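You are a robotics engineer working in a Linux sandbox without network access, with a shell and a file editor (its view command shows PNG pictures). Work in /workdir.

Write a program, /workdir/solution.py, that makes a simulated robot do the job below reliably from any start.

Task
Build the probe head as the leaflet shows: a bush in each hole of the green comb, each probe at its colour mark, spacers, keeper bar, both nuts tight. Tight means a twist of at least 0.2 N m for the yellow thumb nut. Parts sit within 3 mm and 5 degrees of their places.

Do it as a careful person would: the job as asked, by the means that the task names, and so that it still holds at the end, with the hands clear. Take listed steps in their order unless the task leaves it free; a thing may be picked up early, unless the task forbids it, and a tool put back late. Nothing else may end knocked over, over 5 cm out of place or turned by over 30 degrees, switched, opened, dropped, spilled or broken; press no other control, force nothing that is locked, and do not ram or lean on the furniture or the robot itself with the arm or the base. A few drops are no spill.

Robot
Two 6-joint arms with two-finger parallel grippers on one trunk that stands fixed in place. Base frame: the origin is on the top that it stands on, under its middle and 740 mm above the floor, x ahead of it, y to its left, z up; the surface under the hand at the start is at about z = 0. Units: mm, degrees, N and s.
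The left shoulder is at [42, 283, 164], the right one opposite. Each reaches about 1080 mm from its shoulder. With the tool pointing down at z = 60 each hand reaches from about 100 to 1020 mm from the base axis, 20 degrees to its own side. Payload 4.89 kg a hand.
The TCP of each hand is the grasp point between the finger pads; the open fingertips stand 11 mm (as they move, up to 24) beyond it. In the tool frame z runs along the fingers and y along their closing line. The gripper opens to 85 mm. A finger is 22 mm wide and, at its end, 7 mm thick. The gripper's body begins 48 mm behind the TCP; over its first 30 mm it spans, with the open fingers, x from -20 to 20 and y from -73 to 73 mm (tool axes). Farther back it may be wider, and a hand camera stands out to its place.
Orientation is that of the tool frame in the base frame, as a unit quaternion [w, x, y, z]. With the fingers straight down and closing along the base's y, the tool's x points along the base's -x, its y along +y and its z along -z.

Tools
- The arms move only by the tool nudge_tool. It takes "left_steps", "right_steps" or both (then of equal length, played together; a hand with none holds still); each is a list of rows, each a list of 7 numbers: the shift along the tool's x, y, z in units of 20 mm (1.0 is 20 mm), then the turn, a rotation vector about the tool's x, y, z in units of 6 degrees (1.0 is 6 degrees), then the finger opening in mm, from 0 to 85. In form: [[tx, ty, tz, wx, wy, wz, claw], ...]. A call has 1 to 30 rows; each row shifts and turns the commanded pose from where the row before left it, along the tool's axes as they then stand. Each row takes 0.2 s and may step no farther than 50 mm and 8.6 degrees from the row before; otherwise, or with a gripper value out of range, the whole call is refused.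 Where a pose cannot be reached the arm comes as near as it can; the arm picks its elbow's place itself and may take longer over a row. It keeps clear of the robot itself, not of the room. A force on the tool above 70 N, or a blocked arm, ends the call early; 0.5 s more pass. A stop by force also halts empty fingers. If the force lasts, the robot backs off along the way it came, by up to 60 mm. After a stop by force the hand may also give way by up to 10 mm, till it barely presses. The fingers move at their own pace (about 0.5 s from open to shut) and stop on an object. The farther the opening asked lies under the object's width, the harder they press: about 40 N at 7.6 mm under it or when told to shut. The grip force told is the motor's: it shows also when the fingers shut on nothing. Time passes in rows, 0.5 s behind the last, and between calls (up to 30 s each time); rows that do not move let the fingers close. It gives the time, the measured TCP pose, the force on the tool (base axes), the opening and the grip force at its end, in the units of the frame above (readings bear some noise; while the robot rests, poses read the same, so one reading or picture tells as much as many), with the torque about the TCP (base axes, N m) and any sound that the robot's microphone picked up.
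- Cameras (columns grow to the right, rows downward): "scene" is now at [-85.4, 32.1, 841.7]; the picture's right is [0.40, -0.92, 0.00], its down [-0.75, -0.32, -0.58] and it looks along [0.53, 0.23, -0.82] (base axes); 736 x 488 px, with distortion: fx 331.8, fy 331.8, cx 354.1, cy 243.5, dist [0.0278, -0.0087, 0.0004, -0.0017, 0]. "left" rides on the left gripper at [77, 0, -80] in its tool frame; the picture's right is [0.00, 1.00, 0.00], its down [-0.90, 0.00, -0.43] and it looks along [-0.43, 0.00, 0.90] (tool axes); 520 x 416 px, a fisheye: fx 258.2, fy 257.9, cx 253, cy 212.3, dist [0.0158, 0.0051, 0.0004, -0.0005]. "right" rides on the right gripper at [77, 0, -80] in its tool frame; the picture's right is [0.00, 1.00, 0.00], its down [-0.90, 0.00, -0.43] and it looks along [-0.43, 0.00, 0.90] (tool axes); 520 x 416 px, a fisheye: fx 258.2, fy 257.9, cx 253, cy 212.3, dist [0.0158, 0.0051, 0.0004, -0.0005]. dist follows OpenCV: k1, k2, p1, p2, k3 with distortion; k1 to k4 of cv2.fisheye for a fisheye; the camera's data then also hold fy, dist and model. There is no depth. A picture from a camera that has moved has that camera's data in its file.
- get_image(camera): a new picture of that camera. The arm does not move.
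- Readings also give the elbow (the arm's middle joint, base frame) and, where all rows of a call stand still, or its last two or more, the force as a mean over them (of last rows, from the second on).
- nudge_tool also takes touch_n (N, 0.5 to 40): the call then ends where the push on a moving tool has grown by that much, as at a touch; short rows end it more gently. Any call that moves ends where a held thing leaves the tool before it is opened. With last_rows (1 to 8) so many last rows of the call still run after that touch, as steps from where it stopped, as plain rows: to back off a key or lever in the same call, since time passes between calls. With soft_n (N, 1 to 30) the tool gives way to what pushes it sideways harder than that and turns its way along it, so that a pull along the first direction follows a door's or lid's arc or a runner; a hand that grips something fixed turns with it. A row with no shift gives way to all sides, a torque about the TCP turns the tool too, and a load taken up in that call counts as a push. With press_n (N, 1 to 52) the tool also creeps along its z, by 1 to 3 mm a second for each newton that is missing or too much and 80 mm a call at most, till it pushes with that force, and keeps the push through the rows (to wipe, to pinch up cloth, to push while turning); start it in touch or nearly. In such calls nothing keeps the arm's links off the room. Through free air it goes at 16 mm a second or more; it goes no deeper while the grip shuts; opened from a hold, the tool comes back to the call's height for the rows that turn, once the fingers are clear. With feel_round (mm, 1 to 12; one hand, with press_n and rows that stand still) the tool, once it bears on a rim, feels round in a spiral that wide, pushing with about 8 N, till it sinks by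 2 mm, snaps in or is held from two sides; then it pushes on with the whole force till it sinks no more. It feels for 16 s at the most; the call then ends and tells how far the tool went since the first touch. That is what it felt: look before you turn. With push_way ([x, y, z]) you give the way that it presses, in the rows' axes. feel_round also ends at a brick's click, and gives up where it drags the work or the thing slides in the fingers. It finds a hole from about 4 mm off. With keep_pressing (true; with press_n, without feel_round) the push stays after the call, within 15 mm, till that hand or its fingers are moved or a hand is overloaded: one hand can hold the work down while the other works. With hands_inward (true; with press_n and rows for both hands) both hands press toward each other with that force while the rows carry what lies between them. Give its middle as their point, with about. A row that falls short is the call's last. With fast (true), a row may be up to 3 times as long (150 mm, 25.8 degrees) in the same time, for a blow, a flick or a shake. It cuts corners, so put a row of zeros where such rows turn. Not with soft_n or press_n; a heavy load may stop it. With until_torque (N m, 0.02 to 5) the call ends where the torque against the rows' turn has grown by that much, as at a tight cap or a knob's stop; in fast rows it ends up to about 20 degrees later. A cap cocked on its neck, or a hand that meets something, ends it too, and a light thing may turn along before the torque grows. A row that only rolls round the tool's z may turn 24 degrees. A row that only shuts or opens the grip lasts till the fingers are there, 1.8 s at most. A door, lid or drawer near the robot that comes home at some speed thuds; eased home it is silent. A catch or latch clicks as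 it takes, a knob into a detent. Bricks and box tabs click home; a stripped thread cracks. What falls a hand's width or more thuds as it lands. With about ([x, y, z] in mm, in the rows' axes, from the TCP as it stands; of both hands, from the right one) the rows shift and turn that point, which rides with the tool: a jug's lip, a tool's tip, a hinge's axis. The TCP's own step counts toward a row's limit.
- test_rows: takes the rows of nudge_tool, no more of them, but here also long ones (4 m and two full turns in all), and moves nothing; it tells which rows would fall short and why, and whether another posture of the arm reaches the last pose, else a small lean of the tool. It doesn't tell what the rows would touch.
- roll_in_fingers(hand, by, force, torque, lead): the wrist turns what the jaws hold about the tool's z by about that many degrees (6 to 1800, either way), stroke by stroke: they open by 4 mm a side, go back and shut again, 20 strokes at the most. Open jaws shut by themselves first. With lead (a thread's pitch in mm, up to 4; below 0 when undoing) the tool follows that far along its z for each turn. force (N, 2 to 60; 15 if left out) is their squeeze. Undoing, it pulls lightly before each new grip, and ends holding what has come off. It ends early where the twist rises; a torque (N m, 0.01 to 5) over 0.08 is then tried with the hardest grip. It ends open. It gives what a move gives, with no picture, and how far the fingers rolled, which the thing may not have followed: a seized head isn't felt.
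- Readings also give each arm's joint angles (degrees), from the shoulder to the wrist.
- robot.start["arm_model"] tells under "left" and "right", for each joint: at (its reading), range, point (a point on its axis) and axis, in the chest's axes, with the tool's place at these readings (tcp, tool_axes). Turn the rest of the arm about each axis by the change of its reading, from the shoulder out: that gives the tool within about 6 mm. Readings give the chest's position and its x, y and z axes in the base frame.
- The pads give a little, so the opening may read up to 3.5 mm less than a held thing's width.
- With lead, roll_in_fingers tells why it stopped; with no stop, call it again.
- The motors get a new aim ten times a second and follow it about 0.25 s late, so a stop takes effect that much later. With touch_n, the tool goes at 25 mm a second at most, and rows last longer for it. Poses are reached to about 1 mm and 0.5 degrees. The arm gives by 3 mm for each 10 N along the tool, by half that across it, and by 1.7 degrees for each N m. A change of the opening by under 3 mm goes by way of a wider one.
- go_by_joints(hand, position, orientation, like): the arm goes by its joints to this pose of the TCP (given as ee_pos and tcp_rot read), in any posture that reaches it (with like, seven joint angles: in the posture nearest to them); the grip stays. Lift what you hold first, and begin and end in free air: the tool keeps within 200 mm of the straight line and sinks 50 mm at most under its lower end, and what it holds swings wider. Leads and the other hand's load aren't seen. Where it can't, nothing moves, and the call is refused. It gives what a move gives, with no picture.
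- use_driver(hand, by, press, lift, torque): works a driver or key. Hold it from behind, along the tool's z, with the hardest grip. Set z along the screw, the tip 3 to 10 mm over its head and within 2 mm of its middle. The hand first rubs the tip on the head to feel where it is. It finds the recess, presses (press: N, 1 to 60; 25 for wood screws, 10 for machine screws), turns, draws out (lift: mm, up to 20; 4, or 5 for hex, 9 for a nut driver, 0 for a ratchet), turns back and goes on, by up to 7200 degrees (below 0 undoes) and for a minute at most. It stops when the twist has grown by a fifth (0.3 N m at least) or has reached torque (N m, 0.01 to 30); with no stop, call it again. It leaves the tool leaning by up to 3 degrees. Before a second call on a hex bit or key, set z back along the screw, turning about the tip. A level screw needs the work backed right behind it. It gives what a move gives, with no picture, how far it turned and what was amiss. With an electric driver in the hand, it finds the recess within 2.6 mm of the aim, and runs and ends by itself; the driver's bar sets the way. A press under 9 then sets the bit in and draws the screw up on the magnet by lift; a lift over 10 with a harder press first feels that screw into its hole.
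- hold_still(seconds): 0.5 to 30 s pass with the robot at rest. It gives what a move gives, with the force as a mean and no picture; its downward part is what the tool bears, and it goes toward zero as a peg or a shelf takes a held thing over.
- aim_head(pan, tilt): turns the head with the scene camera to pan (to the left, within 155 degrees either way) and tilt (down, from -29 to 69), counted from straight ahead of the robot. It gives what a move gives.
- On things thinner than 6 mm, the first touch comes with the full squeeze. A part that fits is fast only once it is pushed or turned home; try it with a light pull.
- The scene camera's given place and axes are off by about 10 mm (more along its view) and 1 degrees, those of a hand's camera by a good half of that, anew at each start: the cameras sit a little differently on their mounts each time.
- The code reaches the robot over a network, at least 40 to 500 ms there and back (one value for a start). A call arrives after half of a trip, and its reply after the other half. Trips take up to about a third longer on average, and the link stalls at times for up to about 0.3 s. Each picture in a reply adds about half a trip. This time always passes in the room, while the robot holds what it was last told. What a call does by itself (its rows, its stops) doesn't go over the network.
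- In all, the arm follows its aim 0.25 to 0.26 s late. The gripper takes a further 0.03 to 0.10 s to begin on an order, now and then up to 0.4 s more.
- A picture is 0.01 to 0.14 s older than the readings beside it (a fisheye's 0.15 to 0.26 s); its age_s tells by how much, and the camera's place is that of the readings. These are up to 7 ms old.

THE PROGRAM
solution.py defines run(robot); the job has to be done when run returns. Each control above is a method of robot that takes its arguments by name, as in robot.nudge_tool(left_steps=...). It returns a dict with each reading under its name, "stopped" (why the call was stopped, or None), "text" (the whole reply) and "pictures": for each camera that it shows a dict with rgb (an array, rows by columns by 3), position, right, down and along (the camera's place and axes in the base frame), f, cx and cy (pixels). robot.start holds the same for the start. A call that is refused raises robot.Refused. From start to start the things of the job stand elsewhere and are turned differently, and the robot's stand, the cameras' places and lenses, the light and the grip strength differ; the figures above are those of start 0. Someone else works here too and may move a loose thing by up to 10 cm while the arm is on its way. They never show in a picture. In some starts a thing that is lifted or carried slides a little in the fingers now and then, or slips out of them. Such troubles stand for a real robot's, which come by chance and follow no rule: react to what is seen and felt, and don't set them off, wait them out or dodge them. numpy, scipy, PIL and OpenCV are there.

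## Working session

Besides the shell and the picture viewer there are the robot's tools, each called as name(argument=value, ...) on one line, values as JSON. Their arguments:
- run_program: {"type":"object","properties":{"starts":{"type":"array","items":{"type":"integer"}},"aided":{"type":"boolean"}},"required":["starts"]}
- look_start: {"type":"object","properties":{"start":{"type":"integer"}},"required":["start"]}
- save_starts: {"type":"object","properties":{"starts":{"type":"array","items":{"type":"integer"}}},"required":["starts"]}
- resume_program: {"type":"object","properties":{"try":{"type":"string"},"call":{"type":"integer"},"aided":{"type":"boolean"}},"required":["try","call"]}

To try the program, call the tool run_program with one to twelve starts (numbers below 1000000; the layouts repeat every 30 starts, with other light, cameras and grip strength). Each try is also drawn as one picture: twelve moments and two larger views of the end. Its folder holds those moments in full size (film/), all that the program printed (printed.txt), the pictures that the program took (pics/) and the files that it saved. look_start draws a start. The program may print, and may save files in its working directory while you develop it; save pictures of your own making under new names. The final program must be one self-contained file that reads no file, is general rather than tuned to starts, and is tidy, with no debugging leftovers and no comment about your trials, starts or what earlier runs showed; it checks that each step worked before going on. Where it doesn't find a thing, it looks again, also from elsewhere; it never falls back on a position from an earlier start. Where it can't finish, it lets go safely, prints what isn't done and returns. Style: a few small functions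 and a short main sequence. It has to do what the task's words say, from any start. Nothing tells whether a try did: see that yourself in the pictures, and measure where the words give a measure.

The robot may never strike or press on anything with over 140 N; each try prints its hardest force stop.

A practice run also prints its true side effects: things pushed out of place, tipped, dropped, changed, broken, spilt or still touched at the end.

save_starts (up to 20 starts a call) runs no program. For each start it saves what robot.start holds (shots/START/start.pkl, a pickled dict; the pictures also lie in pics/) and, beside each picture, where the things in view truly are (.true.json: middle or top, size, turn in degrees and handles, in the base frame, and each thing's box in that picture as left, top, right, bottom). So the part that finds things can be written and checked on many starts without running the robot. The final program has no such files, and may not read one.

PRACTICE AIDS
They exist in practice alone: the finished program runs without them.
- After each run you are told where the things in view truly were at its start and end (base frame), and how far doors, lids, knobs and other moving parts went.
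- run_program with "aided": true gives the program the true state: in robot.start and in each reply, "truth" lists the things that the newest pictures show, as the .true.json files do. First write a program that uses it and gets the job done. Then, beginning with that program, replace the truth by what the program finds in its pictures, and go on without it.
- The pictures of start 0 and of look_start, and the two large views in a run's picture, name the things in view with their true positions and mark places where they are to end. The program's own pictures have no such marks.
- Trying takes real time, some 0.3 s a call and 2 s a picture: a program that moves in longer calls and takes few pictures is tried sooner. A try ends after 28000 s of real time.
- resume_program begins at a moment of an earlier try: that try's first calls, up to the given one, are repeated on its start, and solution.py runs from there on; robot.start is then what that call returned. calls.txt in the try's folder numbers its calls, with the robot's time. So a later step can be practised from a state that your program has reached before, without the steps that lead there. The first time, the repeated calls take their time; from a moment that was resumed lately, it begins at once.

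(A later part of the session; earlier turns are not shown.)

```bash
cd /workdir; cat dev/p6_job.py
```

```text
# ---------------------------------------------------------------- the job

THREAD_LEAD, NUT_TORQUE = 1.25, 0.35


def is_home(part):
    """Whether a part on the comb is all the way down."""
    return (part.skin(20)[:, 2] - part.shape.skin(20)[:, 2]).max() < part.kind.seat + 3


class Job:
    """The steps of the work; one arm works at a time while the other is parked."""

    def __init__(self, robot):
        self.robot, self.bench = robot, Bench()
        self.left, self.right = Arm(robot, "left"), Arm(robot, "right")
        self.arm, self.origin, self.spot, self.sweeps = self.right, None, None, []
        self.built, self.tight, self.tried, self.has_surveyed = [], [], [], []

    def go(self, tools, over=TRAVEL_HEIGHT):
        """Moves over the first of the poses that the hand can get to and gives that pose; a mishap if there is none."""
        arm = self.arm
        for tool in itertools.islice(tools, 20):
            if targets := self.bench.route(arm, [tool], arm.opening or arm.width, arm.held):
                arm.move(*targets[:-2], raised(tool, min(over, targets[-2][2, 3] - tool[2, 3])))
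                return tool
        raise Mishap(f"the {arm.name} hand finds no clear way")

    def view_from(self, tools):
        """A picture from the first of the poses that can be reached, in a list; none if there is no such pose."""
        arm = self.arm
        if not arm.held and arm.opening < 85:
            arm.draw_back(60)
            arm.opening = 85
        targets = self.bench.route_to_any(arm, tools)
        if not targets:
            return []
        arm.move(*targets)
        view = arm.look()
        return [view.mask(arm.held.at(view.tool @ arm.held.pose)) if arm.held else view]

    def view_over(self, point, turn=0):
        """A picture from close over a point of the comb, in a list."""
        return self.view_from(tool_pose((*point[:2], 190), self.arm.heading(point) + turn + more, pitch)
                              for pitch in (0, -20) for more in (0, 30, -30))

    def parking_route(self, arm):
        places = ((560, 152), (430, 110), (400, 65)) if arm is self.left else ((360, 3), (350, 12), (400, 20))
        points = [arm.base + radius * along(angle) for radius, angle in places]
        return self.bench.route_to_any(arm, [tool_pose((*point, 310), arm.heading(point)) for point in points])

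    def park(self, arm):
        if not arm.parked:
            targets = self.parking_route(arm)
            if not targets:
                raise Mishap(f"the {arm.name} arm cannot get out of the way")
            arm.move(*targets)
            arm.parked = True

    def use(self, arm):
        """Parks the other arm, and measures this one's camera against the comb if that is still to do."""
        self.park(self.left if arm is self.right else self.right)
        self.arm, views = arm, []
        for spread in (0, 20, -20) if arm.grey is None else ():
            x, y = self.bench.comb.pose[:2, 3]
            for turn, pitch in ((-70, 0), (-25, 15), (0, -35), (30, -10), (70, 0)):
                yaw = arm.heading(np.array([x, y])) + turn + spread
                views += self.view_from(tool_pose((x, y, 165), yaw + more, pitch * share)
                                        for share in (1, 0.5, -1) for more in (0, 25, -25))
            comb = calibrate(arm, self.bench.comb, views)
            if comb:
                arm.grey = np.median(np.vstack([view.image[view.open == 1] for view in views]), axis=0)
                self.bench.comb, self.comb_views = comb, views
                return
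            self.find_comb(views[-5:])
        if arm.grey is None:
            raise GiveUp(f"the {arm.name} camera cannot make out the comb")

    def find_comb(self, views):
        """Brings the comb's pose up to date from the views; tells whether they show it."""
        old = self.bench.comb
        comb = follow(old, views, LEVEL, square(5)) if old and views else None
        if views and not (comb and comb.score > 0.3):
            comb = find_flat(old.shape if old else COMB, views, WITHIN_REACH)
            if comb and old and comb.pose[:, 0] @ old.pose[:, 0] < 0:
                comb = fit(comb.at(comb.pose @ flat(0, 0, 180)), views, LEVEL)
        self.bench.comb = comb or old
        return bool(comb)

    def overview(self):
        """First, rough sight of the comb and the probe rack, and the choice of the arm that starts."""
        bench = self.bench
        for x, y, yaw in ((330, 20, 100), (320, -140, 20), (300, 80, 60), (260, -20, 130), (250, -220, 40), (340, -60, -30)):
            views = self.view_from(tool_pose((x, y, z), yaw, 10) for z in (280, 240))
            if views and not bench.comb:
                self.find_comb(views)
            if views and not bench.racks and (rack := find_flat(PROBE_RACK, views, WITHIN_REACH)):
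                bench.racks[PROBE_RACK] = rack
            if bench.comb and bench.racks:
                break
        else:
            raise GiveUp(f"the {'probe rack' if bench.comb else 'comb'} is nowhere to be seen")
        self.park(self.right)
        over_comb = tool_pose((*bench.comb.pose[:2, 3], 165), self.left.heading(bench.comb.pose[:3, 3]))
        self.use(self.left if bench.route(self.left, [over_comb]) or not self.parking_route(self.left) else self.right)

    def read_leaflet(self):
        """The parts and their places along the comb in the leaflet's order, each probe at the mark of its colour."""
        comb = self.bench.comb
        for pose in (comb.pose, comb.pose @ flat(0, 0, 180)):
            red = [colour(apply(pose, border(x, MARK_Y, COMB_TOP, 4, 2.5)[:, :3]), self.comb_views)[0] > 0.25 for x in HOLES]
            if sum(red) == 3:
                self.bench.comb = fit(comb.at(pose), self.comb_views, LEVEL)
                wrong = [(BLACK_PROBE if is_red else RED_PROBE, x) for is_red, x in zip(red, HOLES)]
                return [(kind, x) for kind in PLACES for x in PLACES[kind] if (kind, x) not in wrong]
        raise GiveUp("the colour marks cannot be read")

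    def survey(self, area, kinds, floors=FLOORS[:2], turn=0):
        """Looks an area over for parts of these kinds that rest at these heights."""
        bench, views = self.bench, []
        corner, size = np.array(area[0]), np.subtract(area[1], area[0])
        columns, rows = ((np.arange(count) + 0.5) / count for count in np.ceil(size / (200, 175)))
        for index, row in enumerate(rows[::self.arm.side]):
            for column in columns[::1 if index % 2 else -1]:
                views += self.view_from(camera_over(self.arm, corner + size * (column, row), 285, turn))
        if not views:
            return
        self.find_comb(views)
        for shape in RACKED:
            if shape not in bench.racks or inside(bench.racks[shape].middle, area):
                rack = find_flat(shape, views, area)
                bench.racks.update({shape: rack} if rack else {})
        seated = [kind.seated(rack.pose @ flat(x, y, 0, shape.solids[0, 3] - kind.shank))
                  for shape, rack in bench.racks.items() for kind in RACKED[shape] for x, y in SOCKETS]
        bench.parts = [part for part in bench.parts if not (part.kind in kinds and inside(part.middle, area))]
        if BAR in kinds and (bar := find_bar(views, area)):
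            bench.parts = [bar] + [part for part in bench.parts if part.kind is not BAR]
        fixtures = [thing for thing in bench.things if thing.kind in (None, BAR)]
        found = find_parts(Survey(views, *area), seated, kinds, fixtures, floors)
        bench.parts += [part for part in found if inside(part.middle, area) and stands_apart(part, bench.parts)]

    def make_room(self):
        """Carries the comb a little way if it stands too near an arm's base to be worked on."""
        bench, arm = self.bench, self.arm
        for _ in range(5):
            if bench.suits(bench.comb.pose, self.left, self.right, 8):
                return
            self.survey(bench.comb.pose[:2, 3] + ((-170, -260), (230, 260)), (BUSH, SPACER, NUT, BAR))
            start = bench.comb.pose
            tools = sorted((tool_pose((*start[:2, 3], 64), bearing(start[:, 0]) + turn, pitch) for turn in (0, 180)
                            for pitch in (0, -15, -30)), key=arm.effort)
            ways = ((tool, goal @ inv(start) @ tool) for goal in bench.comb_places(self.left, self.right) for tool in tools)
            way = first(ways, lambda way: bench.is_clear(arm, way[0], 66) and bench.route(arm, way, 66), 60)
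            if way:
                self.carry_comb(*way)

    def carry_comb(self, tool, goal):
        arm, comb = self.arm, self.bench.comb
        arm.opening = 66
        self.go([tool], 50)
        if not self.find_comb([arm.look()]) or norm((self.bench.comb.pose - comb.pose)[:3, 3]) > 5:
            return
        if arm.feel(tool, 5, 6):
            arm.grip(0)
            if 40 < arm.width < 47:
                arm.move(raised(tool, 16), pace=4)
                if arm.play(arm.rows(arm.path([arm.pose, raised(goal, arm.pose[2, 3] - tool[2, 3])], 10))):
                    arm.feel(raised(goal, 2), 3, 15)
                while arm.load > 8 and arm.pose[2, 3] > tool[2, 3] - 6:
                    arm.move(raised(arm.pose, -3), pace=1)
                self.bench.comb = comb.at(flat(*arm.pose[:2, 3], bearing((arm.pose @ inv(tool) @ comb.pose)[:, 0])))
            arm.grip(66)
        arm.draw_back(100)
        self.find_comb([arm.look()])

    def look_closely(self, part, views):
        """The part as the views show it now; a mishap if it is not there."""
        seen = fit_loose(part, views, square(10))
        if not is_real(seen, views):
            raise Mishap(f"the {part.kind.name} is not where it was seen")
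        return seen

    def pick(self, grasp):
        arm, name = self.arm, grasp.part.kind.name
        self.bench.tried_tools.append(grasp.tool)
        arm.opening = grasp.opening
        self.go([grasp.tool], 40)
        views = [arm.look()]
        grasp.follow(self.look_closely(grasp.part, views))
        if norm((grasp.tool - arm.pose)[:2, 3]) > 1.5:
            arm.move(raised(grasp.tool, 30))
        if not arm.feel(grasp.tool, 5) and arm.pose[2, 3] > grasp.tool[2, 3] + 1.5:
            raise Mishap(f"the fingers met something beside the {name}")
        grasp.follow(self.look_closely(grasp.part, views + [arm.look()]))
        if norm((grasp.tool - arm.pose)[:3, 3]) > 0.6:
            arm.feel(grasp.tool, 2)
        held, self.origin = grasp.held(arm.pose), grasp.part.pose
        arm.grip(0)
        if not 0.85 * grasp.width - 1 < arm.width < grasp.width + 2.5:
            arm.grip(grasp.opening)
            raise Mishap(f"the fingers did not close on the {name}")
        arm.held = held
        arm.draw_back(held.kind.shank + 10)

    def look_at_held(self):
        """Brings the held part's pose up to date, as it may have slid or turned between the pads; gives the view."""
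        arm, view = self.arm, self.arm.look()
        held, axes = arm.held.at(view.tool @ arm.held.pose), flat(0, 0, attitude(view.tool)[0])
        across_sight = unit(np.cross(held.middle - view.pose[:3, 3], axes[:3, 1]))
        give, turns = ((0.5, 0.5, 1, 0.1, 1, 0.3), range(-12, 13, 3)) if held.kind is BAR else ((0, 0.5, 0.3, 0, 0, 0), range(-12, 13, 6))
        held = follow(held, [view], give, np.outer(np.arange(-6, 6.1, 0.5), across_sight), np.outer(turns, (0, 1, 0)), axes)
        arm.held = held.at(inv(view.tool) @ held.pose, held.score)
        return view.mask(held)

    def put_down(self, goals):
        """Sets the held part down at the first of the goals that it can be brought to."""
        bench, arm, part = self.bench, self.arm, self.arm.held
        goal = self.go(tool for goal in goals
                       for tool in itertools.islice(bench.placings(arm, part, goal, arm.width + 8, False), 4)) @ part.pose
        self.look_at_held()
        if arm.feel(raised(goal @ inv(arm.held.pose), 4), 6):
            arm.feel(raised(arm.pose, -8), 1, 2)
        arm.grip(arm.width + ROOM)
        arm.draw_back(30)
        bench.parts.append(part.at(goal, 0.9))

    def put_away(self):
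        """Frees the hand; a probe, which cannot stand, goes back to where it came from if it can."""
        part = self.arm.held.at(self.arm.pose @ self.arm.held.pose)
        places = [pose for rest in part.kind.rests for pose in self.bench.open_places(self.arm, part, rest)]
        self.put_down([self.origin] + places if part.kind.shape is PROBE else places + [self.origin])

    def arms_tried(self, part):
        return [arm for arm, place in self.tried if norm(part.middle - place) < 8]

    def best_bet(self, kind, arms):
        """The most promising part of a kind and the arm to take it, after the measure of that promise; or None."""
        def promise(part, arm):
            tries = len(self.arms_tried(part)) + self.arms_tried(part).count(arm)
            is_in_the_way = self.bench.comb.gap(part.middle[None])[0] < 15 and part.middle[2] > COMB_TOP
            return part.score - kind.least_score + 0.3 * is_in_the_way - 0.05 * tries - 0.04 * arms.index(arm)

        bets = [(promise(part, arm), part, arm) for part in self.bench.parts if part.kind is kind
                for arm in arms if arm.reach(part.middle) < 950]
        return max(bets, key=lambda bet: bet[0], default=None)

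    def start_with(self, arm):
        """Gets an arm ready; the first time, it looks over its own side of the bench."""
        self.use(arm)
        if arm not in self.has_surveyed:
            self.survey(self.bench.area(SIDES[arm.name]), (BUSH, BAR) if arm is self.left else (SPACER, NUT))
            self.has_surveyed.append(arm)

    def find(self, kind):
        """Settles on a part and an arm; looks round the spot of a mishap first, and all over while no part is promising."""
        arms = (self.left, self.right) if kind in (BUSH, BAR) else (self.right, self.left)
        if self.spot is not None:
            area, self.spot = self.bench.area_round(self.spot), None
            self.survey(area, (kind,), FLOORS)
        if arms[0] not in self.has_surveyed:
            self.start_with(arms[0])
        while not ((bet := self.best_bet(kind, arms)) and bet[0] > -0.06) and self.sweeps:
            turn, index = self.sweeps.pop(0)
            self.start_with(arms[index])
            self.survey(self.bench.area(WIDER_SIDES[self.arm.name]), (kind,), FLOORS, turn)
        if not bet:
            raise GiveUp(f"no {kind.name} is in sight")
        self.start_with(bet[2])
        return bet[1]

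    def fetch(self, part, seat):
        """Takes a part up in a grip that will do for its seat; where there is none, puts it down better instead."""
        bench, arm = self.bench, self.arm
        bench.parts = [other for other in bench.parts if other is not part]
        may_move = arm in self.arms_tried(part) or not part.is_upright
        self.tried.append((arm, part.middle))
        if not part.is_upright and (views := self.view_from(camera_over(arm, part.middle, 200))):
            part = self.look_closely(part, views)
        grasp, goal = bench.plan(arm, part, seat, may_move) or (None, None)
        if not grasp:
            bench.parts.append(part)
            raise Mishap(f"the {arm.name} hand cannot get at the {part.kind.name}")
        self.pick(grasp)
        if goal is not seat:
            self.put_down([goal])

    def aim(self, seat, height):
        """Steers the held part's foot by sight to this height, over its seat (given in the comb's frame)."""
        arm = self.arm
        for _ in range(6):
            if not self.find_comb([self.look_at_held()]) and not self.find_comb(self.view_over(self.bench.comb.middle)):
                raise Mishap("the comb is not where it was seen")
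            tool = raised(self.bench.comb.pose @ seat, height - seat[2, 3]) @ inv(arm.held.pose)
            error = apply(tool, arm.held.skin(20)) - apply(arm.pose, arm.held.skin(20))
            miss, drop = norm(error[:, :2], axis=1).max(), abs(error[:, 2].mean())
            if miss > 4:
                self.go([tool])
            elif (miss > 0.3 or drop > 3) and not arm.feel(tool, 4) and arm.foot > height + 3:
                arm.draw_back(15)
                raise Mishap(f"something is in the way of the {arm.held.kind.name}")
            if miss < 1 and drop < 3:
                return

    def insert(self, x):
        """Brings the held part into or onto its seat and lets go of it."""
        bench, arm, kind = self.bench, self.arm, self.arm.held.kind
        tool = self.go(bench.placings(arm, arm.held, bench.comb.pose @ flat(x, 0, 0, kind.seat), arm.width + ROOM, True))
        seat = flat(x, 0, bearing((inv(bench.comb.pose) @ tool @ arm.held.pose)[:, 0]), kind.seat)
        self.aim(seat, kind.mouth + 5)
        if not self.sink(kind):
            arm.draw_back(kind.mouth + 10 - arm.foot)
            raise Mishap(f"the {kind.name} did not go in")
        if kind is NUT:
            self.screw_down(x, arm.foot - kind.seat)
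        arm.grip(arm.width + ROOM if arm.held else arm.opening)

    def sink(self, kind):
        """Lowers the held part from over its seat, feeling round if it catches; tells whether it can be let go."""
        arm, deep_enough = self.arm, kind.mouth - 14
        if arm.lower(kind.mouth - 6, 1.5, 3):
            arm.lower(kind.seat + 0.3, 4, 5)
        if arm.foot > deep_enough:
            is_caught = arm.feel_round()
            if kind is NUT:
                return is_caught and kind.seat - 2 < arm.foot < kind.mouth + 1.5
            arm.lower(kind.seat + 0.3, 4, 5)
        return arm.foot < deep_enough

    def screw_down(self, x, height):
        """Turns the nut between the fingers, which stands this high over its seat, until it is tight."""
        arm = self.arm
        arm.held, arm.opening, lowest = None, NUT.width + ROOM, arm.pose[2, 3] - height - 2
        for _ in range(4):
            turn = np.clip(360 * (arm.pose[2, 3] - lowest) / THREAD_LEAD, 90, 1800)
            reply = arm.read(self.robot.roll_in_fingers(hand=arm.name, by=turn, lead=THREAD_LEAD, torque=NUT_TORQUE))
            if "rose to the torque" in (reply["stopped"] or ""):
                return self.tight.append(x)

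    def screw_again(self, x, height):
        """Goes back to a nut on its stud that is not home and tight; one that has jammed is first turned back."""
        arm, nut = self.arm, self.bench.comb.pose @ flat(x, 0, 0, NUT.seat + height)
        tool = tool_pose(nut[:3, 3], arm.heading(nut[:3, 3])) @ frame((0, 0, -NUT.grip - pinch(0, 6)[2]))
        arm.opening = NUT.width + ROOM
        self.go([tool], 20)
        if not arm.feel(tool, 4):
            raise Mishap("the fingers met something beside the nut")
        if x in self.tight:
            self.tight.remove(x)
            arm.read(self.robot.roll_in_fingers(hand=arm.name, by=-540, lead=-THREAD_LEAD, force=40))
        self.screw_down(x, height + arm.pose[2, 3] - tool[2, 3])

    def inspect(self, kind, x):
        """Draws the hand back and gives the part of this kind that shows at the place x; None if there is none."""
        arm, views, rises = self.arm, [], np.outer(np.arange(-2, kind.mouth - kind.seat + 2, 0.5), (0, 0, 1))
        arm.draw_back(35)
        for turn in (None, 70, -70):
            seat = self.bench.comb.pose @ flat(x, 0, 0, kind.seat)
            if turn:
                views += self.view_over(seat[:3, 3], turn)
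            elif norm((arm.pose - seat)[:2, 3]) < 80:
                views.append(arm.look())
            if views and self.find_comb(views):
                seat, tilts = self.bench.comb.pose @ flat(x, 0, 0, kind.seat), (0, -4, 4) if kind is BAR else (0,)
                part = follow(kind.seated(seat), views, (0.5, 0.5, 1, 0.3, 0.3, 0), rises, np.outer(tilts, (0, 1, 0)), seat)
                is_there = part.score > kind.least_score and has_its_colours(part, views)
                if is_there and (is_home(part) or turn == -70):
                    return part

    def add(self, kind, x):
        """Fits one part of this kind at the place x along the comb, looking afresh after each mishap."""
        bench, misses, is_empty = self.bench, 0, True
        self.spot, self.sweeps = None, list(itertools.product((0, 50, -50), (0, 1)))
        for _ in range(20):
            try:
                if self.arm.held and misses > 1:
                    self.put_away()
                there = None if self.arm.held or is_empty else self.inspect(kind, x)
                if there and is_home(there) and (kind is not NUT or x in self.tight):
                    self.built.append((kind, x))
                    bench.comb.shape = bench.comb.shape.plus(kind.head, x, kind.seat)
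                    return
                seat = bench.comb.pose @ flat(x, 0, 0, kind.seat)
                if there and kind is NUT:
                    self.screw_again(x, there.pose[2, 3] - kind.seat)
                elif not self.arm.held:
                    misses = 0
                    self.fetch(there or self.find(kind), seat)
                is_empty = not (there or self.arm.held)
                if self.arm.held:
                    self.spot = seat[:2, 3]
                    self.insert(x)
            except Mishap as mishap:
                print(f"Trying again: {mishap}.")
                self.spot, misses, is_empty = self.arm.pose[:2, 3], misses + 1, False
        raise GiveUp(f"the {kind.name} could not be fitted")

    def leave(self):
        """Sets down what is still held and draws both hands clear."""
        arm = self.arm
        with contextlib.suppress(Mishap, self.robot.Refused):
            if arm.held:
                self.put_away()
        with contextlib.suppress(Mishap, self.robot.Refused):
            if arm.held:
                arm.lower(0, 4, 3)
                arm.grip(arm.width + ROOM)
        for arm in (self.arm, self.left, self.right):
            with contextlib.suppress(Mishap, self.robot.Refused):
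                self.park(arm)


def run(robot):
    job = Job(robot)
    try:
        job.overview()
        steps = job.read_leaflet()
        job.make_room()
        for kind, x in steps:
            job.add(kind, x)
        print("The probe head is built.")
    except (GiveUp, Mishap, robot.Refused) as trouble:
        print(f"Not done: {trouble}.")
    job.leave()
```

```bash
cd /workdir; cat dev/p2_shapes.py; cat dev/tail.py; cat dev/pr.sh
```

```text
# ---------------------------------------------------------------- shapes

def box(x, y, bottom, top, half_x, half_y):
    return x, y, bottom, top, half_x, half_y, 0


def rod(x, y, bottom, top, radius):
    return x, y, bottom, top, 0, 0, radius


def ring(x, y, z, radius):
    """Points on a level circle, each followed by its tangent."""
    a = np.linspace(0, 2 * np.pi, int(8 + 1.4 * radius), endpoint=False)
    return np.c_[x + radius * np.cos(a), y + radius * np.sin(a), z + 0 * a, -np.sin(a), np.cos(a), 0 * a]


def border(x, y, z, half_x, half_y):
    """Points on a level rectangle, each followed by its tangent."""
    def spread(half):
        return np.linspace(-1, 1, int(2 * np.sqrt(half)) - 1)[:, None] * (half - 2.5)
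    return np.vstack([[x, y + s * half_y, z, 1, 0, 0] + spread(half_x) * np.eye(6)[0] for s in (-1, 1)] +
                     [[x + s * half_x, y, z, 0, 1, 0] + spread(half_y) * np.eye(6)[1] for s in (-1, 1)])


class Shape:
    """Boxes and upright rods with holes and marks drawn on them, and more solids around them to keep clear of."""

    def __init__(self, solids, drawn=(), around=()):
        self.solids, self.bulk, self.drawn = np.array(solids, float), np.array([*solids, *around], float), drawn
        lines, flanks = list(drawn), [np.zeros((0, 4))]
        for x, y, bottom, top, half_x, half_y, radius in solids:
            if radius:
                lines += [ring(x, y, z, radius) for z in (bottom, top) if radius > 5]
                heights = np.linspace(bottom, top, int((top - bottom) / 3.5) + 3)[1:-1]
                flanks += [[[x, y, z, side * radius] for z in heights for side in (-1, 1)]]
            else:
                lines.append(border(x, y, top, half_x, half_y))
        self.lines, self.flanks = np.vstack(lines), np.vstack(flanks)

    def plus(self, other, x, z):
        """This shape with another one standing on it, which takes up room and hides edges but adds none."""
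        shape, added = copy.copy(self), other.solids + (x, 0, z, z, 0, 0, 0)
        shape.solids, shape.bulk = np.vstack([self.solids, added]), np.vstack([self.bulk, added])
        return shape

    def edges(self, eye):
        """The edge points that an eye sees, and their tangents (all in the shape's own frame)."""
        centre, radius = self.flanks[:, :2], self.flanks[:, 3:]
        toward = eye[:2] - centre
        lean = radius / np.maximum(norm(toward, axis=1, keepdims=True), np.abs(radius))
        rim = centre + radius * (lean * unit(toward) + np.sqrt(1 - lean ** 2) * unit(toward)[:, ::-1] * (-1, 1))
        flanks = np.c_[rim, self.flanks[:, 2], np.tile((0, 0, 1), (len(rim), 1))]
        edges = np.vstack([self.lines, flanks])
        edges = edges[~self.hides(edges[:, :3], eye)]
        return edges[:, :3], edges[:, 3:]

    def hides(self, points, eye, swell=-0.25):
        """Whether the shape stands between each point and the eye."""
        x, y, bottom, top, half_x, half_y, radius = self.solids.T
        half = np.c_[half_x + radius, half_y + radius, (top - bottom) / 2] + swell
        start, way = points[:, None] - np.c_[x, y, (top + bottom) / 2], (eye - points)[:, None] + 1e-9
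        ends = np.stack([(-half - start) / way, (half - start) / way])
        enter, leave = ends.min(0).max(-1).clip(0), ends.max(0).min(-1).clip(None, 1)
        nearest = np.clip(-(start * way)[..., :2].sum(-1) / (way[..., :2] ** 2).sum(-1), enter, leave)
        inside = norm((start + nearest[..., None] * way)[..., :2], axis=-1) < radius + swell
        return ((enter < leave) & (inside | (radius == 0))).any(1)

    def gap(self, points):
        """Distance of each point from the shape; below zero inside it."""
        x, y, bottom, top, half_x, half_y, radius = self.bulk.T
        dx, dy = np.abs(points[:, :1] - x) - half_x, np.abs(points[:, 1:2] - y) - half_y
        sideways = np.hypot(dx.clip(0), dy.clip(0)) + np.maximum(dx, dy).clip(None, 0) - radius
        return np.maximum(sideways, np.maximum(bottom - points[:, 2:], points[:, 2:] - top)).min(1)

    @functools.cache
    def skin(self, step):
        """Points spread over the surface."""
        points = []
        for x, y, bottom, top, half_x, half_y, radius in self.solids:
            half = np.array([half_x + radius, half_y + radius, (top - bottom) / 2])
            grid = np.stack(np.meshgrid(*[np.linspace(-1, 1, int(2 * h / step) + 2) for h in half]), -1).reshape(-1, 3)
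            grid = grid[np.abs(grid).max(1) == 1]
            if radius:
                grid[:, :2] = unit(grid[:, :2]) * np.abs(grid[:, :2]).max(1, keepdims=True)
            points.append(grid * half + (x, y, (top + bottom) / 2))
        return np.vstack(points)


class Gleaming(Shape):
    """A bright rod that lies with its -x side up: it shows a streak where it mirrors the light from above."""

    def edges(self, eye):
        points, tangents = super().edges(eye)
        _, _, bottom, top, _, _, radius = self.solids[0]
        mirror = bearing(unit(eye[:2]) + (-1, 0))
        streak = [(*radius * along(mirror + side), z) for side in (-16, 16) for z in np.linspace(bottom + 2, top - 2, 12)]
        return np.vstack([points, streak]), np.vstack([tangents, np.tile((0, 0, 1), (len(streak), 1))])


class Thing:
    """A shape at a pose; the loose parts also have a kind."""

    def __init__(self, shape, pose, kind=None, score=0):
        self.shape, self.pose, self.kind, self.score = shape, pose, kind, score

    def at(self, pose, score=0):
        return Thing(self.shape, pose, self.kind, score)

    def gap(self, points):
        return self.shape.gap(apply(inv(self.pose), points))

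    def skin(self, step):
        return apply(self.pose, self.shape.skin(step))

    def edges(self, eye):
        points, tangents = self.shape.edges((inv(self.pose) @ (*eye, 1))[:3])
        return apply(self.pose, points), tangents @ self.pose[:3, :3].T

    @property
    def middle(self):
        """The middle of its widest piece."""
        solids = self.shape.solids
        return (self.pose @ (0, 0, solids[solids[:, 5:].sum(1).argmax(), 2:4].mean(), 1))[:3]

    @property
    def is_upright(self):
        return self.pose[2, 2] > 0.995


def fingertip(opening):
    """How far the fingertips stand beyond the TCP."""
    return np.interp(opening, (35, 50, 60, 85), (24, 21, 19, 11))


def hand_shape(opening):
    """The gripper with its camera, in the tool frame."""
    tip, half = fingertip(opening), opening / 2
    fingers = [part for side in (-1, 1) for part in (
        box(0, side * (half + 4), tip - 14, tip, 11, 4),
        box(0, side * (half + 7), tip - 38, tip - 14, 11, 7),
        box(0, side * (half + 16), tip - 56, tip - 38, 15, 16))]
    return Shape(fingers + [box(0, 0, -90, -48, 20, max(half + 32, 66)), rod(0, 0, -200, -70, 40),
                            box(69, 0, -110, -66, 31, 22), box(-48, 0, -130, -90, 10, 20)])


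@functools.cache
def hand_skin(opening):
    return hand_shape(opening).skin(8)


HOLES, STUDS = (-90, -54, -18, 18, 54, 90), (-128, 128)
COMB_TOP, STUD_TOP, MARK_Y = 56, 98, -17.7
COMB = Shape([box(0, 0, 16, COMB_TOP, 146, 22), box(0, 0, 0, 16, 147.2, 49)] +
             [rod(x, 0, COMB_TOP, STUD_TOP, 4) for x in STUDS],
             [ring(x, 0, COMB_TOP, 8.2) for x in HOLES] + [border(x, MARK_Y, COMB_TOP, 7, 3.7) for x in HOLES] +
             [border(0, 0, 16, 146, 22)] + [ring(x, y, 16, 4.5) for x in (-136.5, 136.5) for y in (-38, 38)] +
             [ring(x, 0, z, 4) for x in STUDS for z in (COMB_TOP, STUD_TOP)],
             around=[box(0, 36, 16, 39, 97, 14)])
SOCKETS = [(x, y) for x in (-30, 30) for y in (-60, 0, 60)]
BAR_RESTS = [box(-100, y, 8, 18, 22, 7) for y in (-10, 90)]
LEAD_TRAYS = [box(203, 0, 0, 5, 100, 450), box(224, 0, 5, 9, 100, 450)]
BUSH_RACK = Shape([box(0, 0, 8, 38, 55, 85), box(-40, 40, 0, 8, 100, 150)], [ring(x, y, 38, 8.5) for x, y in SOCKETS],
                  around=BAR_RESTS + LEAD_TRAYS)
LEAFLET = [box(171 + 0.58 * z, 52, z, z + 20, 80, 225) for z in range(0, 280, 20)]
BIN, WALLS = box(-30, -395, 0, 100, 165, 100), [box(430, 0, 0, 900, 100, 1500), box(0, -625, 0, 900, 1500, 100)]
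PROBE_RACK = Shape([box(0, 0, 8, 54, 55, 85), box(-40, -40, 0, 8, 100, 150)], [ring(x, y, 54, 8.5) for x, y in SOCKETS],
                   around=[*LEAFLET, BIN, *WALLS])
SHOULDER = Shape([box(117, 0, 95, 232, 118, 66), rod(0, 0, 0, 232, 95)])


class Kind:
    """A sort of part, with z up its axis from the foot, which goes in first.

    It is gripped at the height grip. Its foot meets the comb at the height mouth and ends at the height seat.
    For some of its solids, paint gives two tints between which their colour lies."""

    def __init__(self, name, shape, grip, mouth, seat, paint):
        self.name, self.shape, self.grip, self.mouth, self.seat, self.paint = name, shape, grip, mouth, seat, paint
        self.length, widths = shape.solids[-1, 3], 2 * shape.solids[:, 5:].sum(1)
        self.width, self.foot_width, self.shank = widths.max(), widths[0], shape.solids[widths.argmax(), 2]
        self.head = Shape(shape.solids[widths.argmax():], [line for line in shape.drawn if line[0, 2] > 0])
        self.least_score = 0.2 if {BRASS, YELLOW} & set(paint.values()) else 0.3

    def seated(self, pose):
        """The part as it shows with its shank in a hole."""
        return Thing(self.head, pose, self)

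    def standing(self, floor):
        ways = [frame((0, 0, floor)), frame((0, 0, floor + self.length), (0, 180, 0))]
        return [Thing(self.shape, pose, self) for pose in ways[:2 if self.shank else 1] if self.length < 50]

    def lying(self, floor):
        radius = (self.foot_width if self.shank > self.length / 2 else self.width) / 2
        pose = frame((-self.length / 2, 0, floor + radius), (0, bearing((self.width / 2 - radius, self.shank or 1)), 0))
        shape = Gleaming(self.shape.solids, self.shape.drawn) if self is SPACER else self.shape
        return [Thing(shape, flat(0, 0, yaw) @ pose, self)
                for yaw in range(0, 360 if self.shank else 180, 12 if self.length < 50 else 6)]

    @property
    def rests(self):
        """The poses in which it can rest on the bench, the upright one first."""
        return [np.eye(4)] if self is BAR else [part.pose for part in self.standing(0) + self.lying(0)[:1]]


def tube(bore, *solids):
    return Shape(solids, [ring(0, 0, z, bore) for z in (0, solids[-1][3])])


CREAM, STEEL = ((-0.03, -0.4, -0.9), (0.35, 0.06, 2)), ((-0.12, -0.13, -1.1), (0.2, 0.2, 1))
RED, BLACK = ((0.4, -0.4, -3), (2.5, 0.5, 0.3)), ((-0.2, -0.3, -3), (0.3, 0.4, -0.45))
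YELLOW, BRASS = ((0, -2.5, -1), (0.6, -0.4, 2)), ((0, -1.5, -1.2), (0.5, -0.25, 1))
BUSH = Kind("bush", tube(5, rod(0, 0, 0, 28, 8), rod(0, 0, 28, 38, 12)), 33.5, COMB_TOP, 28, {1: CREAM})
PROBE = Shape([rod(0, 0, 0, 44, 4), rod(0, 0, 44, 58, 8.1), rod(0, 0, 58, 71, 3.2), rod(0, 0, 71, 79, 4)], [ring(0, 0, 0, 4)])
RED_PROBE = Kind("red probe", PROBE, 51, 66, 22, {1: RED, 3: BRASS})
BLACK_PROBE = Kind("black probe", PROBE, 51, 66, 22, {1: BLACK, 3: BRASS})
SPACER = Kind("spacer", tube(4.6, rod(0, 0, 0, 24, 9)), 17, STUD_TOP, COMB_TOP, {0: STEEL})
NUT = Kind("nut", tube(4.2, rod(0, 0, 0, 4, 9), rod(0, 0, 4, 16, 13.8)), 12, STUD_TOP, 88, {1: YELLOW})
BAR = Kind("keeper bar", Shape([box(0, 0, 0, 8, 142, 15)], [ring(x, 0, 8, 5.5) for x in HOLES] +
                               [ring(x, 0, 8, 4.5) for x in STUDS]), 5, STUD_TOP, 80, {})
PLACES = {BUSH: HOLES, RED_PROBE: HOLES, BLACK_PROBE: HOLES, SPACER: STUDS, BAR: (0,), NUT: STUDS}
RACKED = {BUSH_RACK: (BUSH,), PROBE_RACK: (RED_PROBE, BLACK_PROBE)}


# ================================================================ development wrapper
import pickle as _pickle, time as _time, traceback as _tb
np.set_printoptions(precision=1, suppress=True, linewidth=200)
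_LOG = []; TAG = []; SPY = [None]; STEPS = []; _EV = []
class _Spy:
    def __init__(s, robot):
        s._r = robot; s.start = robot.start; s.Refused = robot.Refused; s.n = 0; s.t = 0
        _LOG.append(('start', {}, s.strip(robot.start)))
    def strip(s, rep):
        out = dict(rep)
        if out.get('pictures'):
            out['pictures'] = {k: {**v, 'rgb': cv2.imencode('.png', v['rgb'])[1]} for k, v in out['pictures'].items()}
        return out
    def __getattr__(s, name):
        def call(**kw):
            rep = getattr(s._r, name)(**kw); s.n += 1; s.t = rep.get('time', s.t)
            _LOG.append((name, dict(kw, tag='/'.join(TAG)), s.strip(rep)))
            known = ('time', 'left_', 'right_', 'chest', 'head pan', 'left joints', 'right joints', 'hardest press', 'stops so')
            more = ' | '.join(l for l in rep['text'].split('\n') if not l.startswith(known))
            a = kw.get('hand') or ('left' if 'left_steps' in kw else 'right')
            if name == 'test_rows' and 'fall short' in more and TAG[-1:] != ['survey']: print('   #%d test %s: %s' % (s.n, TAG[-1:], more[:150]))
            if name not in ('get_image', 'test_rows') and (more or norm(rep[a + '_force']) > 5):
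                more = more.replace("the force on the tool changed by as much as was asked; the commanded pose now lies on the row's line, as far along as the tool got", 'TOUCH')
                print('   #%d %.0fs' % (s.n, s.t), TAG[-1:], name[:5], 'z %.1f' % rep[a + '_ee_pos'][2], np.array(rep[a + '_force']), more[:400])
            return rep
        return call
def dbg(*a): print('#%d %.0fs' % (SPY[0].n, SPY[0].t), *a)
def _p(t):
    if t is None: return 'None'
    return '%s%s t%.0f s%.2f' % (t.kind.name + ' ' if t.kind else '', t.pose[:3, 3], np.degrees(np.arccos(np.clip(t.pose[2, 2], -1, 1))), t.score)
def _t(T): return '%s yaw %.0f p %.1f l %.1f' % (T[:3, 3], wrap(attitude(T)[0]), *attitude(T)[1:])
def _h(h): return 'held %s r %s s%.2f' % (h.pose[:3, 3], Rotation.from_matrix(inv(frame(turn=(0, 180, 0)))[:3, :3] @ h.pose[:3, :3]).as_rotvec(degrees=True), h.score)
def _state(job):
    b = job.bench; d = lambda t: t and (t.kind.name if t.kind else None, t.pose.copy(), t.score)
    return dict(comb=d(b.comb), parts=[d(p) for p in b.parts], racks={'probe' if k is PROBE_RACK else 'bush': d(v) for k, v in b.racks.items()},
                built=[(k.name, x) for k, x in job.built], tight=list(job.tight), surveyed=[a.name for a in job.has_surveyed], steps=[(k.name, x) for k, x in STEPS], arm=job.arm.name,
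                arms={a.name: (a.mount, a.level, a.grey, d(a.held), a.opening, a.parked) for a in (job.left, job.right)})
def _trace(name, before=None, after=None):
    f = getattr(Job, name)
    def g(self, *a, **k):
        TAG.append(name); t = _time.process_time(); _EV.append((SPY[0].n, name, 'in', _state(self)))
        try:
            if before: dbg(name, before(self, *a, **k))
            r = f(self, *a, **k)
            if after: dbg(name, after(self, r, *a, **k), '(%.0f cpu)' % (_time.process_time() - t) if _time.process_time() - t > 5 else '')
            return r
        finally: TAG.pop(); _EV.append((SPY[0].n, name, 'out', _state(self)))
    setattr(Job, name, g)
_trace('overview', None, lambda s, r: (s.arm.name, _p(s.bench.comb), round(bearing(s.bench.comb.pose[:, 0])), _p(s.bench.racks.get(PROBE_RACK))))
_trace('use'); _trace('park')
_trace('survey', None, lambda s, r, *a: ' '.join('%s%s%d(%d,%d)' % (p.kind.name[:2], '' if p.is_upright else 'T%d_' % np.degrees(np.arccos(p.pose[2, 2])), 100 * p.score, *p.middle[:2]) for p in s.bench.parts if p.kind in a[1] or not a[2:] and p.kind in (RED_PROBE, BLACK_PROBE) and SPACER in a[1]))
_trace('carry_comb', lambda s, a, b: (_t(a), _t(b)), lambda s, r, *a: (_p(s.bench.comb), round(bearing(s.bench.comb.pose[:, 0]))))
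_trace('add', lambda s, k, x: '=========== %s %d' % (k.name, x))
_trace('look_closely', None, lambda s, r, p, v: 'd %s s%.2f' % ((r.pose - p.pose)[:3, 3], r.score))
_trace('pick', lambda s, g: (s.arm.name, _p(g.part), _t(g.tool)), lambda s, r, g: (_h(s.arm.held), s.arm.width))
_trace('look_at_held', None, lambda s, r: _h(s.arm.held))
_trace('aim', None, lambda s, r, *a: (_t(s.arm.pose), _p(s.bench.comb)))
_trace('put_down', lambda s, g: (len(g), g[0][:3, 3], round(g[0][2, 2], 1))); _trace('insert'); _trace('screw_down', None, lambda s, r, *a: (_t(s.arm.pose), s.tight)); _trace('screw_again', lambda s, *a: a); _trace('fetch')
_trace('inspect', None, lambda s, r, *a: _p(r))
_rl = Job.read_leaflet
def _steps(s):
    steps = _rl(s); STEPS[:] = ONLY(s, steps) if 'ONLY' in globals() else steps
    return list(STEPS)
Job.read_leaflet = _steps
def _restore(robot):
    """Dev only: the job as it stood in an earlier try."""
    import base64, zlib
    model, st = _pickle.loads(zlib.decompress(base64.b64decode(STATE))); robot.start = dict(robot.start, arm_model=model); _LOG[0][2]['arm_model'] = model
    K = {k.name: k for k in PLACES}; job = Job(robot); b = job.bench; sh = COMB
    for k, x in st['built']: sh = sh.plus(K[k].head, x, K[k].seat); job.built.append((K[k], x))
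    R = {'probe': PROBE_RACK, 'bush': BUSH_RACK}
    b.comb = Thing(sh, st['comb'][1]); b.racks = {R[k]: Thing(R[k], v[1]) for k, v in st['racks'].items()}
    b.parts = [Thing(K[k].shape, p, K[k], sc) for k, p, sc in st['parts']]
    for a in (job.left, job.right):
        a.mount, a.level, a.grey, h, a.opening, a.parked = st['arms'][a.name]; a.read(robot.start); a.held = h and Thing(K[h[0]].shape, h[1], K[h[0]])
    job.arm = getattr(job, st['arm']); job.has_surveyed = [getattr(job, n) for n in st.get('surveyed', ('left', 'right'))]
    job.tight = st.get('tight', []); STEPS[:] = [(K[k], x) for k, x in st.get('steps', ()) if (k, x) not in st['built']]
    return job
_run = run
def run(robot):
    SPY[0] = _Spy(robot); t = _time.process_time()
    try: RESUME(_restore(SPY[0])) if 'STATE' in globals() else _run(SPY[0])
    except Exception: print(_tb.format_exc())
    finally:
        _pickle.dump(_LOG, open('log.pkl', 'wb')); _pickle.dump(_EV, open('events.pkl', 'wb'))
        dbg('cpu %.0f' % (_time.process_time() - t)); print('.' * 1900)
#!/bin/bash
# pr.sh run pattern
grep -v '^ *$' $1/printed.txt | grep -v '^\.\.\.\.' | sed -e 's/  */ /g' -e 's/np.float64//g' -e 's/ hand would fall short: row[ ,0-9]*//' | cut -c1-${2:-170}
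```

```bash
cd /workdir; dev/pr.sh runs/013_start1 220 | grep -v "look_at_held" | awk '/=========== bush 90/{p=1} p' | head -80
```

```text
#162 241s add =========== bush 90
 #165 245s ['fetch'] nudge z 122.7 [ 27.1 14.4 -29.4] the left forearm leant on something, up to 595 N | stopped in row 2 (left hand): the force on the tool passed its limit at 186 N (the readings are from after the stop
Trying again: the left hand was stopped on its way.
 #166 246s ['inspect'] nudge z 114.5 [11.6 -8.7 -0.2] left hand out of reach, approached as far as the arm can: row 1 (row 1: joint 5 at its end (1 is at the shoulder); short by 12.0 mm and 0.0 degrees) | the left forear
 #168 test ['inspect']: left(row 1: joint 5 at its end (1 is at the shoulder); short by 36.0 mm and 0.0 degrees; another posture of 
 #169 test ['inspect']: left(row 1: joint 5 at its end (1 is at the shoulder); short by 36.0 mm and 0.0 degrees; another posture of the
 #170 test ['inspect']: left(row 1: joint 5 at its end (1 is at the shoulder); short by 36.0 mm and 0.0 degrees; another posture of the ar
 #171 test ['inspect']: left(row 1: joint 5 at its end (1 is at the shoulder); short by 36.0 mm and 0.0 degrees; another posture of the ar
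 #172 test ['inspect']: left(row 1: joint 5 at its end (1 is at the shoulder); short by 36.0 mm and 0.0 degrees; another posture of 
 #173 test ['inspect']: left(row 1: joint 5 at its end (1 is at the shoulder); short by 36.0 mm and 0.0 degrees; another posture of the ar
 #174 test ['inspect']: left(row 1: joint 5 at its end (1 is at the shoulder); short by 36.0 mm and 0.0 degrees; another posture of the ar
 #175 test ['inspect']: left(row 1: joint 5 at its end (1 is at the shoulder); short by 36.0 mm and 0.0 degrees; another posture of the ar
 #176 test ['inspect']: left(row 1: joint 5 at its end (1 is at the shoulder); short by 36.0 mm and 0.0 degrees; another posture of the ar
 #177 test ['inspect']: left(row 1: joint 5 at its end (1 is at the shoulder); short by 36.0 mm and 0.0 degrees; another posture of the ar
 #178 test ['inspect']: left(row 1: joint 5 at its end (1 is at the shoulder); short by 36.0 mm and 0.0 degrees; another posture of the ar
 #179 test ['inspect']: left(row 1: joint 5 at its end (1 is at the shoulder); short by 36.0 mm and 0.0 degrees; another posture of the ar
#179 246s inspect None 
#219 246s survey 
#317 246s survey (12 cpu)
 #318 test ['park']: left(row 1: 
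 #319 test ['park']: left(row 1: 
 #320 test ['park']: left(row 1: joint 5 at its end (1 is at the shoulder); short by 36.0 mm and 
Trying again: the left arm cannot get out of the way.
 #321 276s ['inspect'] nudge z 112.8 [ 12.6 -15.5 -11.4] left hand out of reach, approached as far as the arm can: row 1 (row 1: joint 5 at its end (1 is at the shoulder); short by 12.0 mm and 0.0 degrees) | the left for
 #323 test ['inspect']: left(row 1: joint 5 at its end (1 is at the shoulder); short by 41.0 mm and 0.0 degrees; another posture of 
 #324 test ['inspect']: left(row 1: joint 5 at its end (1 is at the shoulder); short by 41.0 mm and 0.0 degrees; another posture of the
 #325 test ['inspect']: left(row 1: joint 5 at its end (1 is at the shoulder); short by 41.0 mm and 0.0 degrees; another posture of the ar
 #326 test ['inspect']: left(row 1: joint 5 at its end (1 is at the shoulder); short by 41.0 mm and 0.0 degrees; another posture of the
 #327 test ['inspect']: left(row 1: joint 5 at its end (1 is at the shoulder); short by 41.0 mm and 0.0 degrees; another posture of 
 #328 test ['inspect']: left(row 1: joint 5 at its end (1 is at the shoulder); short by 41.0 mm and 0.0 degrees; another posture of the ar
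 #329 test ['inspect']: left(row 1: joint 5 at its end (1 is at the shoulder); short by 41.0 mm and 0.0 degrees; another posture of the ar
 #330 test ['inspect']: left(row 1: joint 5 at its end (1 is at the shoulder); short by 41.0 mm and 0.0 degrees; another posture of the ar
 #331 test ['inspect']: left(row 1: joint 5 at its end (1 is at the shoulder); short by 41.0 mm and 0.0 degrees; another posture of the ar
 #332 test ['inspect']: left(row 1: joint 5 at its end (1 is at the shoulder); short by 41.0 mm and 0.0 degrees; another posture of the ar
 #333 test ['inspect']: left(row 1: joint 5 at its end (1 is at the shoulder); short by 41.0 mm and 0.0 degrees; another posture of the ar
 #334 test ['inspect']: left(row 1: joint 5 at its end (1 is at the shoulder); short by 41.0 mm and 0.0 degrees; another posture of the ar
#334 276s inspect None 
#374 276s survey 
#452 276s survey (14 cpu)
 #453 test ['park']: left(row 1: 
 #454 test ['park']: left(row 1: 
 #455 test ['park']: left(row 1: joint 5 at its end (1 is at the shoulder); short
Trying again: the left arm cannot get out of the way.
 #456 308s ['inspect'] nudge z 99.5 [0.6 2.6 6.6] left hand out of reach, approached as far as the arm can: row 1 (row 1: joint 5 at its end (1 is at the shoulder); short by 12.0 mm and 0.0 degrees) | the left forearm le
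 #458 test ['inspect']: left(row 1: joint 5 at its end (1 is at the shoulder); short by 44.0 mm and 0.0 degrees; another posture 
 #459 test ['inspect']: left(row 1: joint 5 at its end (1 is at the shoulder); short by 44.0 mm and 0.0 degrees; another posture of 
 #460 test ['inspect']: left(row 1: joint 5 at its end (1 is at the shoulder); short by 44.0 mm and 0.0 degrees; another posture of the ar
 #461 test ['inspect']: left(row 1: joint 5 at its end (1 is at the shoulder); short by 44.0 mm and 0.0 degrees; another posture of 
 #462 test ['inspect']: left(row 1: joint 5 at its end (1 is at the shoulder); short by 44.0 mm and 0.0 degrees; another po
 #463 test ['inspect']: left(row 1: joint 5 at its end (1 is at the shoulder); short by 44.0 mm and 0.0 degrees; another posture of the
 #464 test ['inspect']: left(row 1: joint 5 at its end (1 is at the shoulder); short by 44.0 mm and 0.0 degrees; another posture of the ar
 #465 test ['inspect']: left(row 1: joint 5 at its end (1 is at the shoulder); short by 44.0 mm and 0.0 degrees; another posture of the ar
 #466 test ['inspect']: left(row 1: joint 5 at its end (1 is at the shoulder); short by 44.0 mm and 0.0 degrees; another posture of the
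 #467 test ['inspect']: left(row 1: joint 5 at its end (1 is at the shoulder); short by 44.0 mm and 0.0 degrees; another posture of the ar
 #468 test ['inspect']: left(row 1: joint 5 at its end (1 is at the shoulder); short by 44.0 mm and 0.0 degrees; another posture of the ar
 #469 test ['inspect']: left(row 1: joint 5 at its end (1 is at the shoulder); short by 44.0 mm and 0.0 degrees; another posture of the ar
#469 308s inspect None 
#509 308s survey 
#616 308s survey (9 cpu)
 #617 test ['park']: left(row 1: 
 #618 test ['park']: left(row 1: 
 #619 test ['park']: left(row 1: 
Trying again: the left arm cannot get out of the way.
 #620 336s ['inspect'] nudge z 98.1 [-0.7 -0.7 -0.4] left hand out of reach, approached as far as the arm can: row 1 (row 1: joint 5 at its end (1 is at the shoulder); short by 12.0 mm and 0.0 degrees) | the left wrist l
 #622 test ['inspect']: left(row 1: joint 5 at its end (1 is at the shoulder); short by 44.0 mm and 0.0 degrees; another posture 
 #623 test ['inspect']: left(row 1: joint 5 at its end (1 is at the shoulder); short by 44.0 mm and 0.0 degrees; another posture of 
 #624 test ['inspect']: left(row 1: joint 5 at its end (1 is at the shoulder); short by 44.0 mm and 0.0 degrees; another posture of the ar
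 #625 test ['inspect']: left(row 1: joint 5 at its end (1 is at the shoulder); short by 44.0 mm and 0.0 degrees; another posture of 
 #626 test ['inspect']: left(row 1: joint 5 at its end (1 is at the shoulder); short by 44.0 mm and 0.0 degrees; another po
 #627 test ['inspect']: left(row 1: joint 5 at its end (1 is at the shoulder); short by 44.0 mm and 0.0 degrees; another posture of the
 #628 test ['inspect']: left(row 1: joint 5 at its end (1 is at the shoulder); short by 44.0 mm and 0.0 degrees; another posture of the ar
 #629 test ['inspect']: left(row 1: joint 5 at its end (1 is at the shoulder); short by 44.0 mm and 0.0 degrees; another posture of the ar
 #630 test ['inspect']: left(row 1: joint 5 at its end (1 is at the shoulder); short by 44.0 mm and 0.0 degrees; another posture of 
 #631 test ['inspect']: left(row 1: joint 5 at its end (1 is at the shoulder); short by 44.0 mm and 0.0 degrees; another posture of the ar
 #632 test ['inspect']: left(row 1: joint 5 at its end (1 is at the shoulder); short by 44.0 mm and 0.0 degrees; another posture of the ar
 #633 test ['inspect']: left(row 1: joint 5 at its end (1 is at the shoulder); short by 44.0 mm and 0.0 degrees; another posture of the
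#633 336s inspect None 
#673 336s survey 
Not done: no bush is in sight.
 #674 test ['park']: left(row 1: 
```

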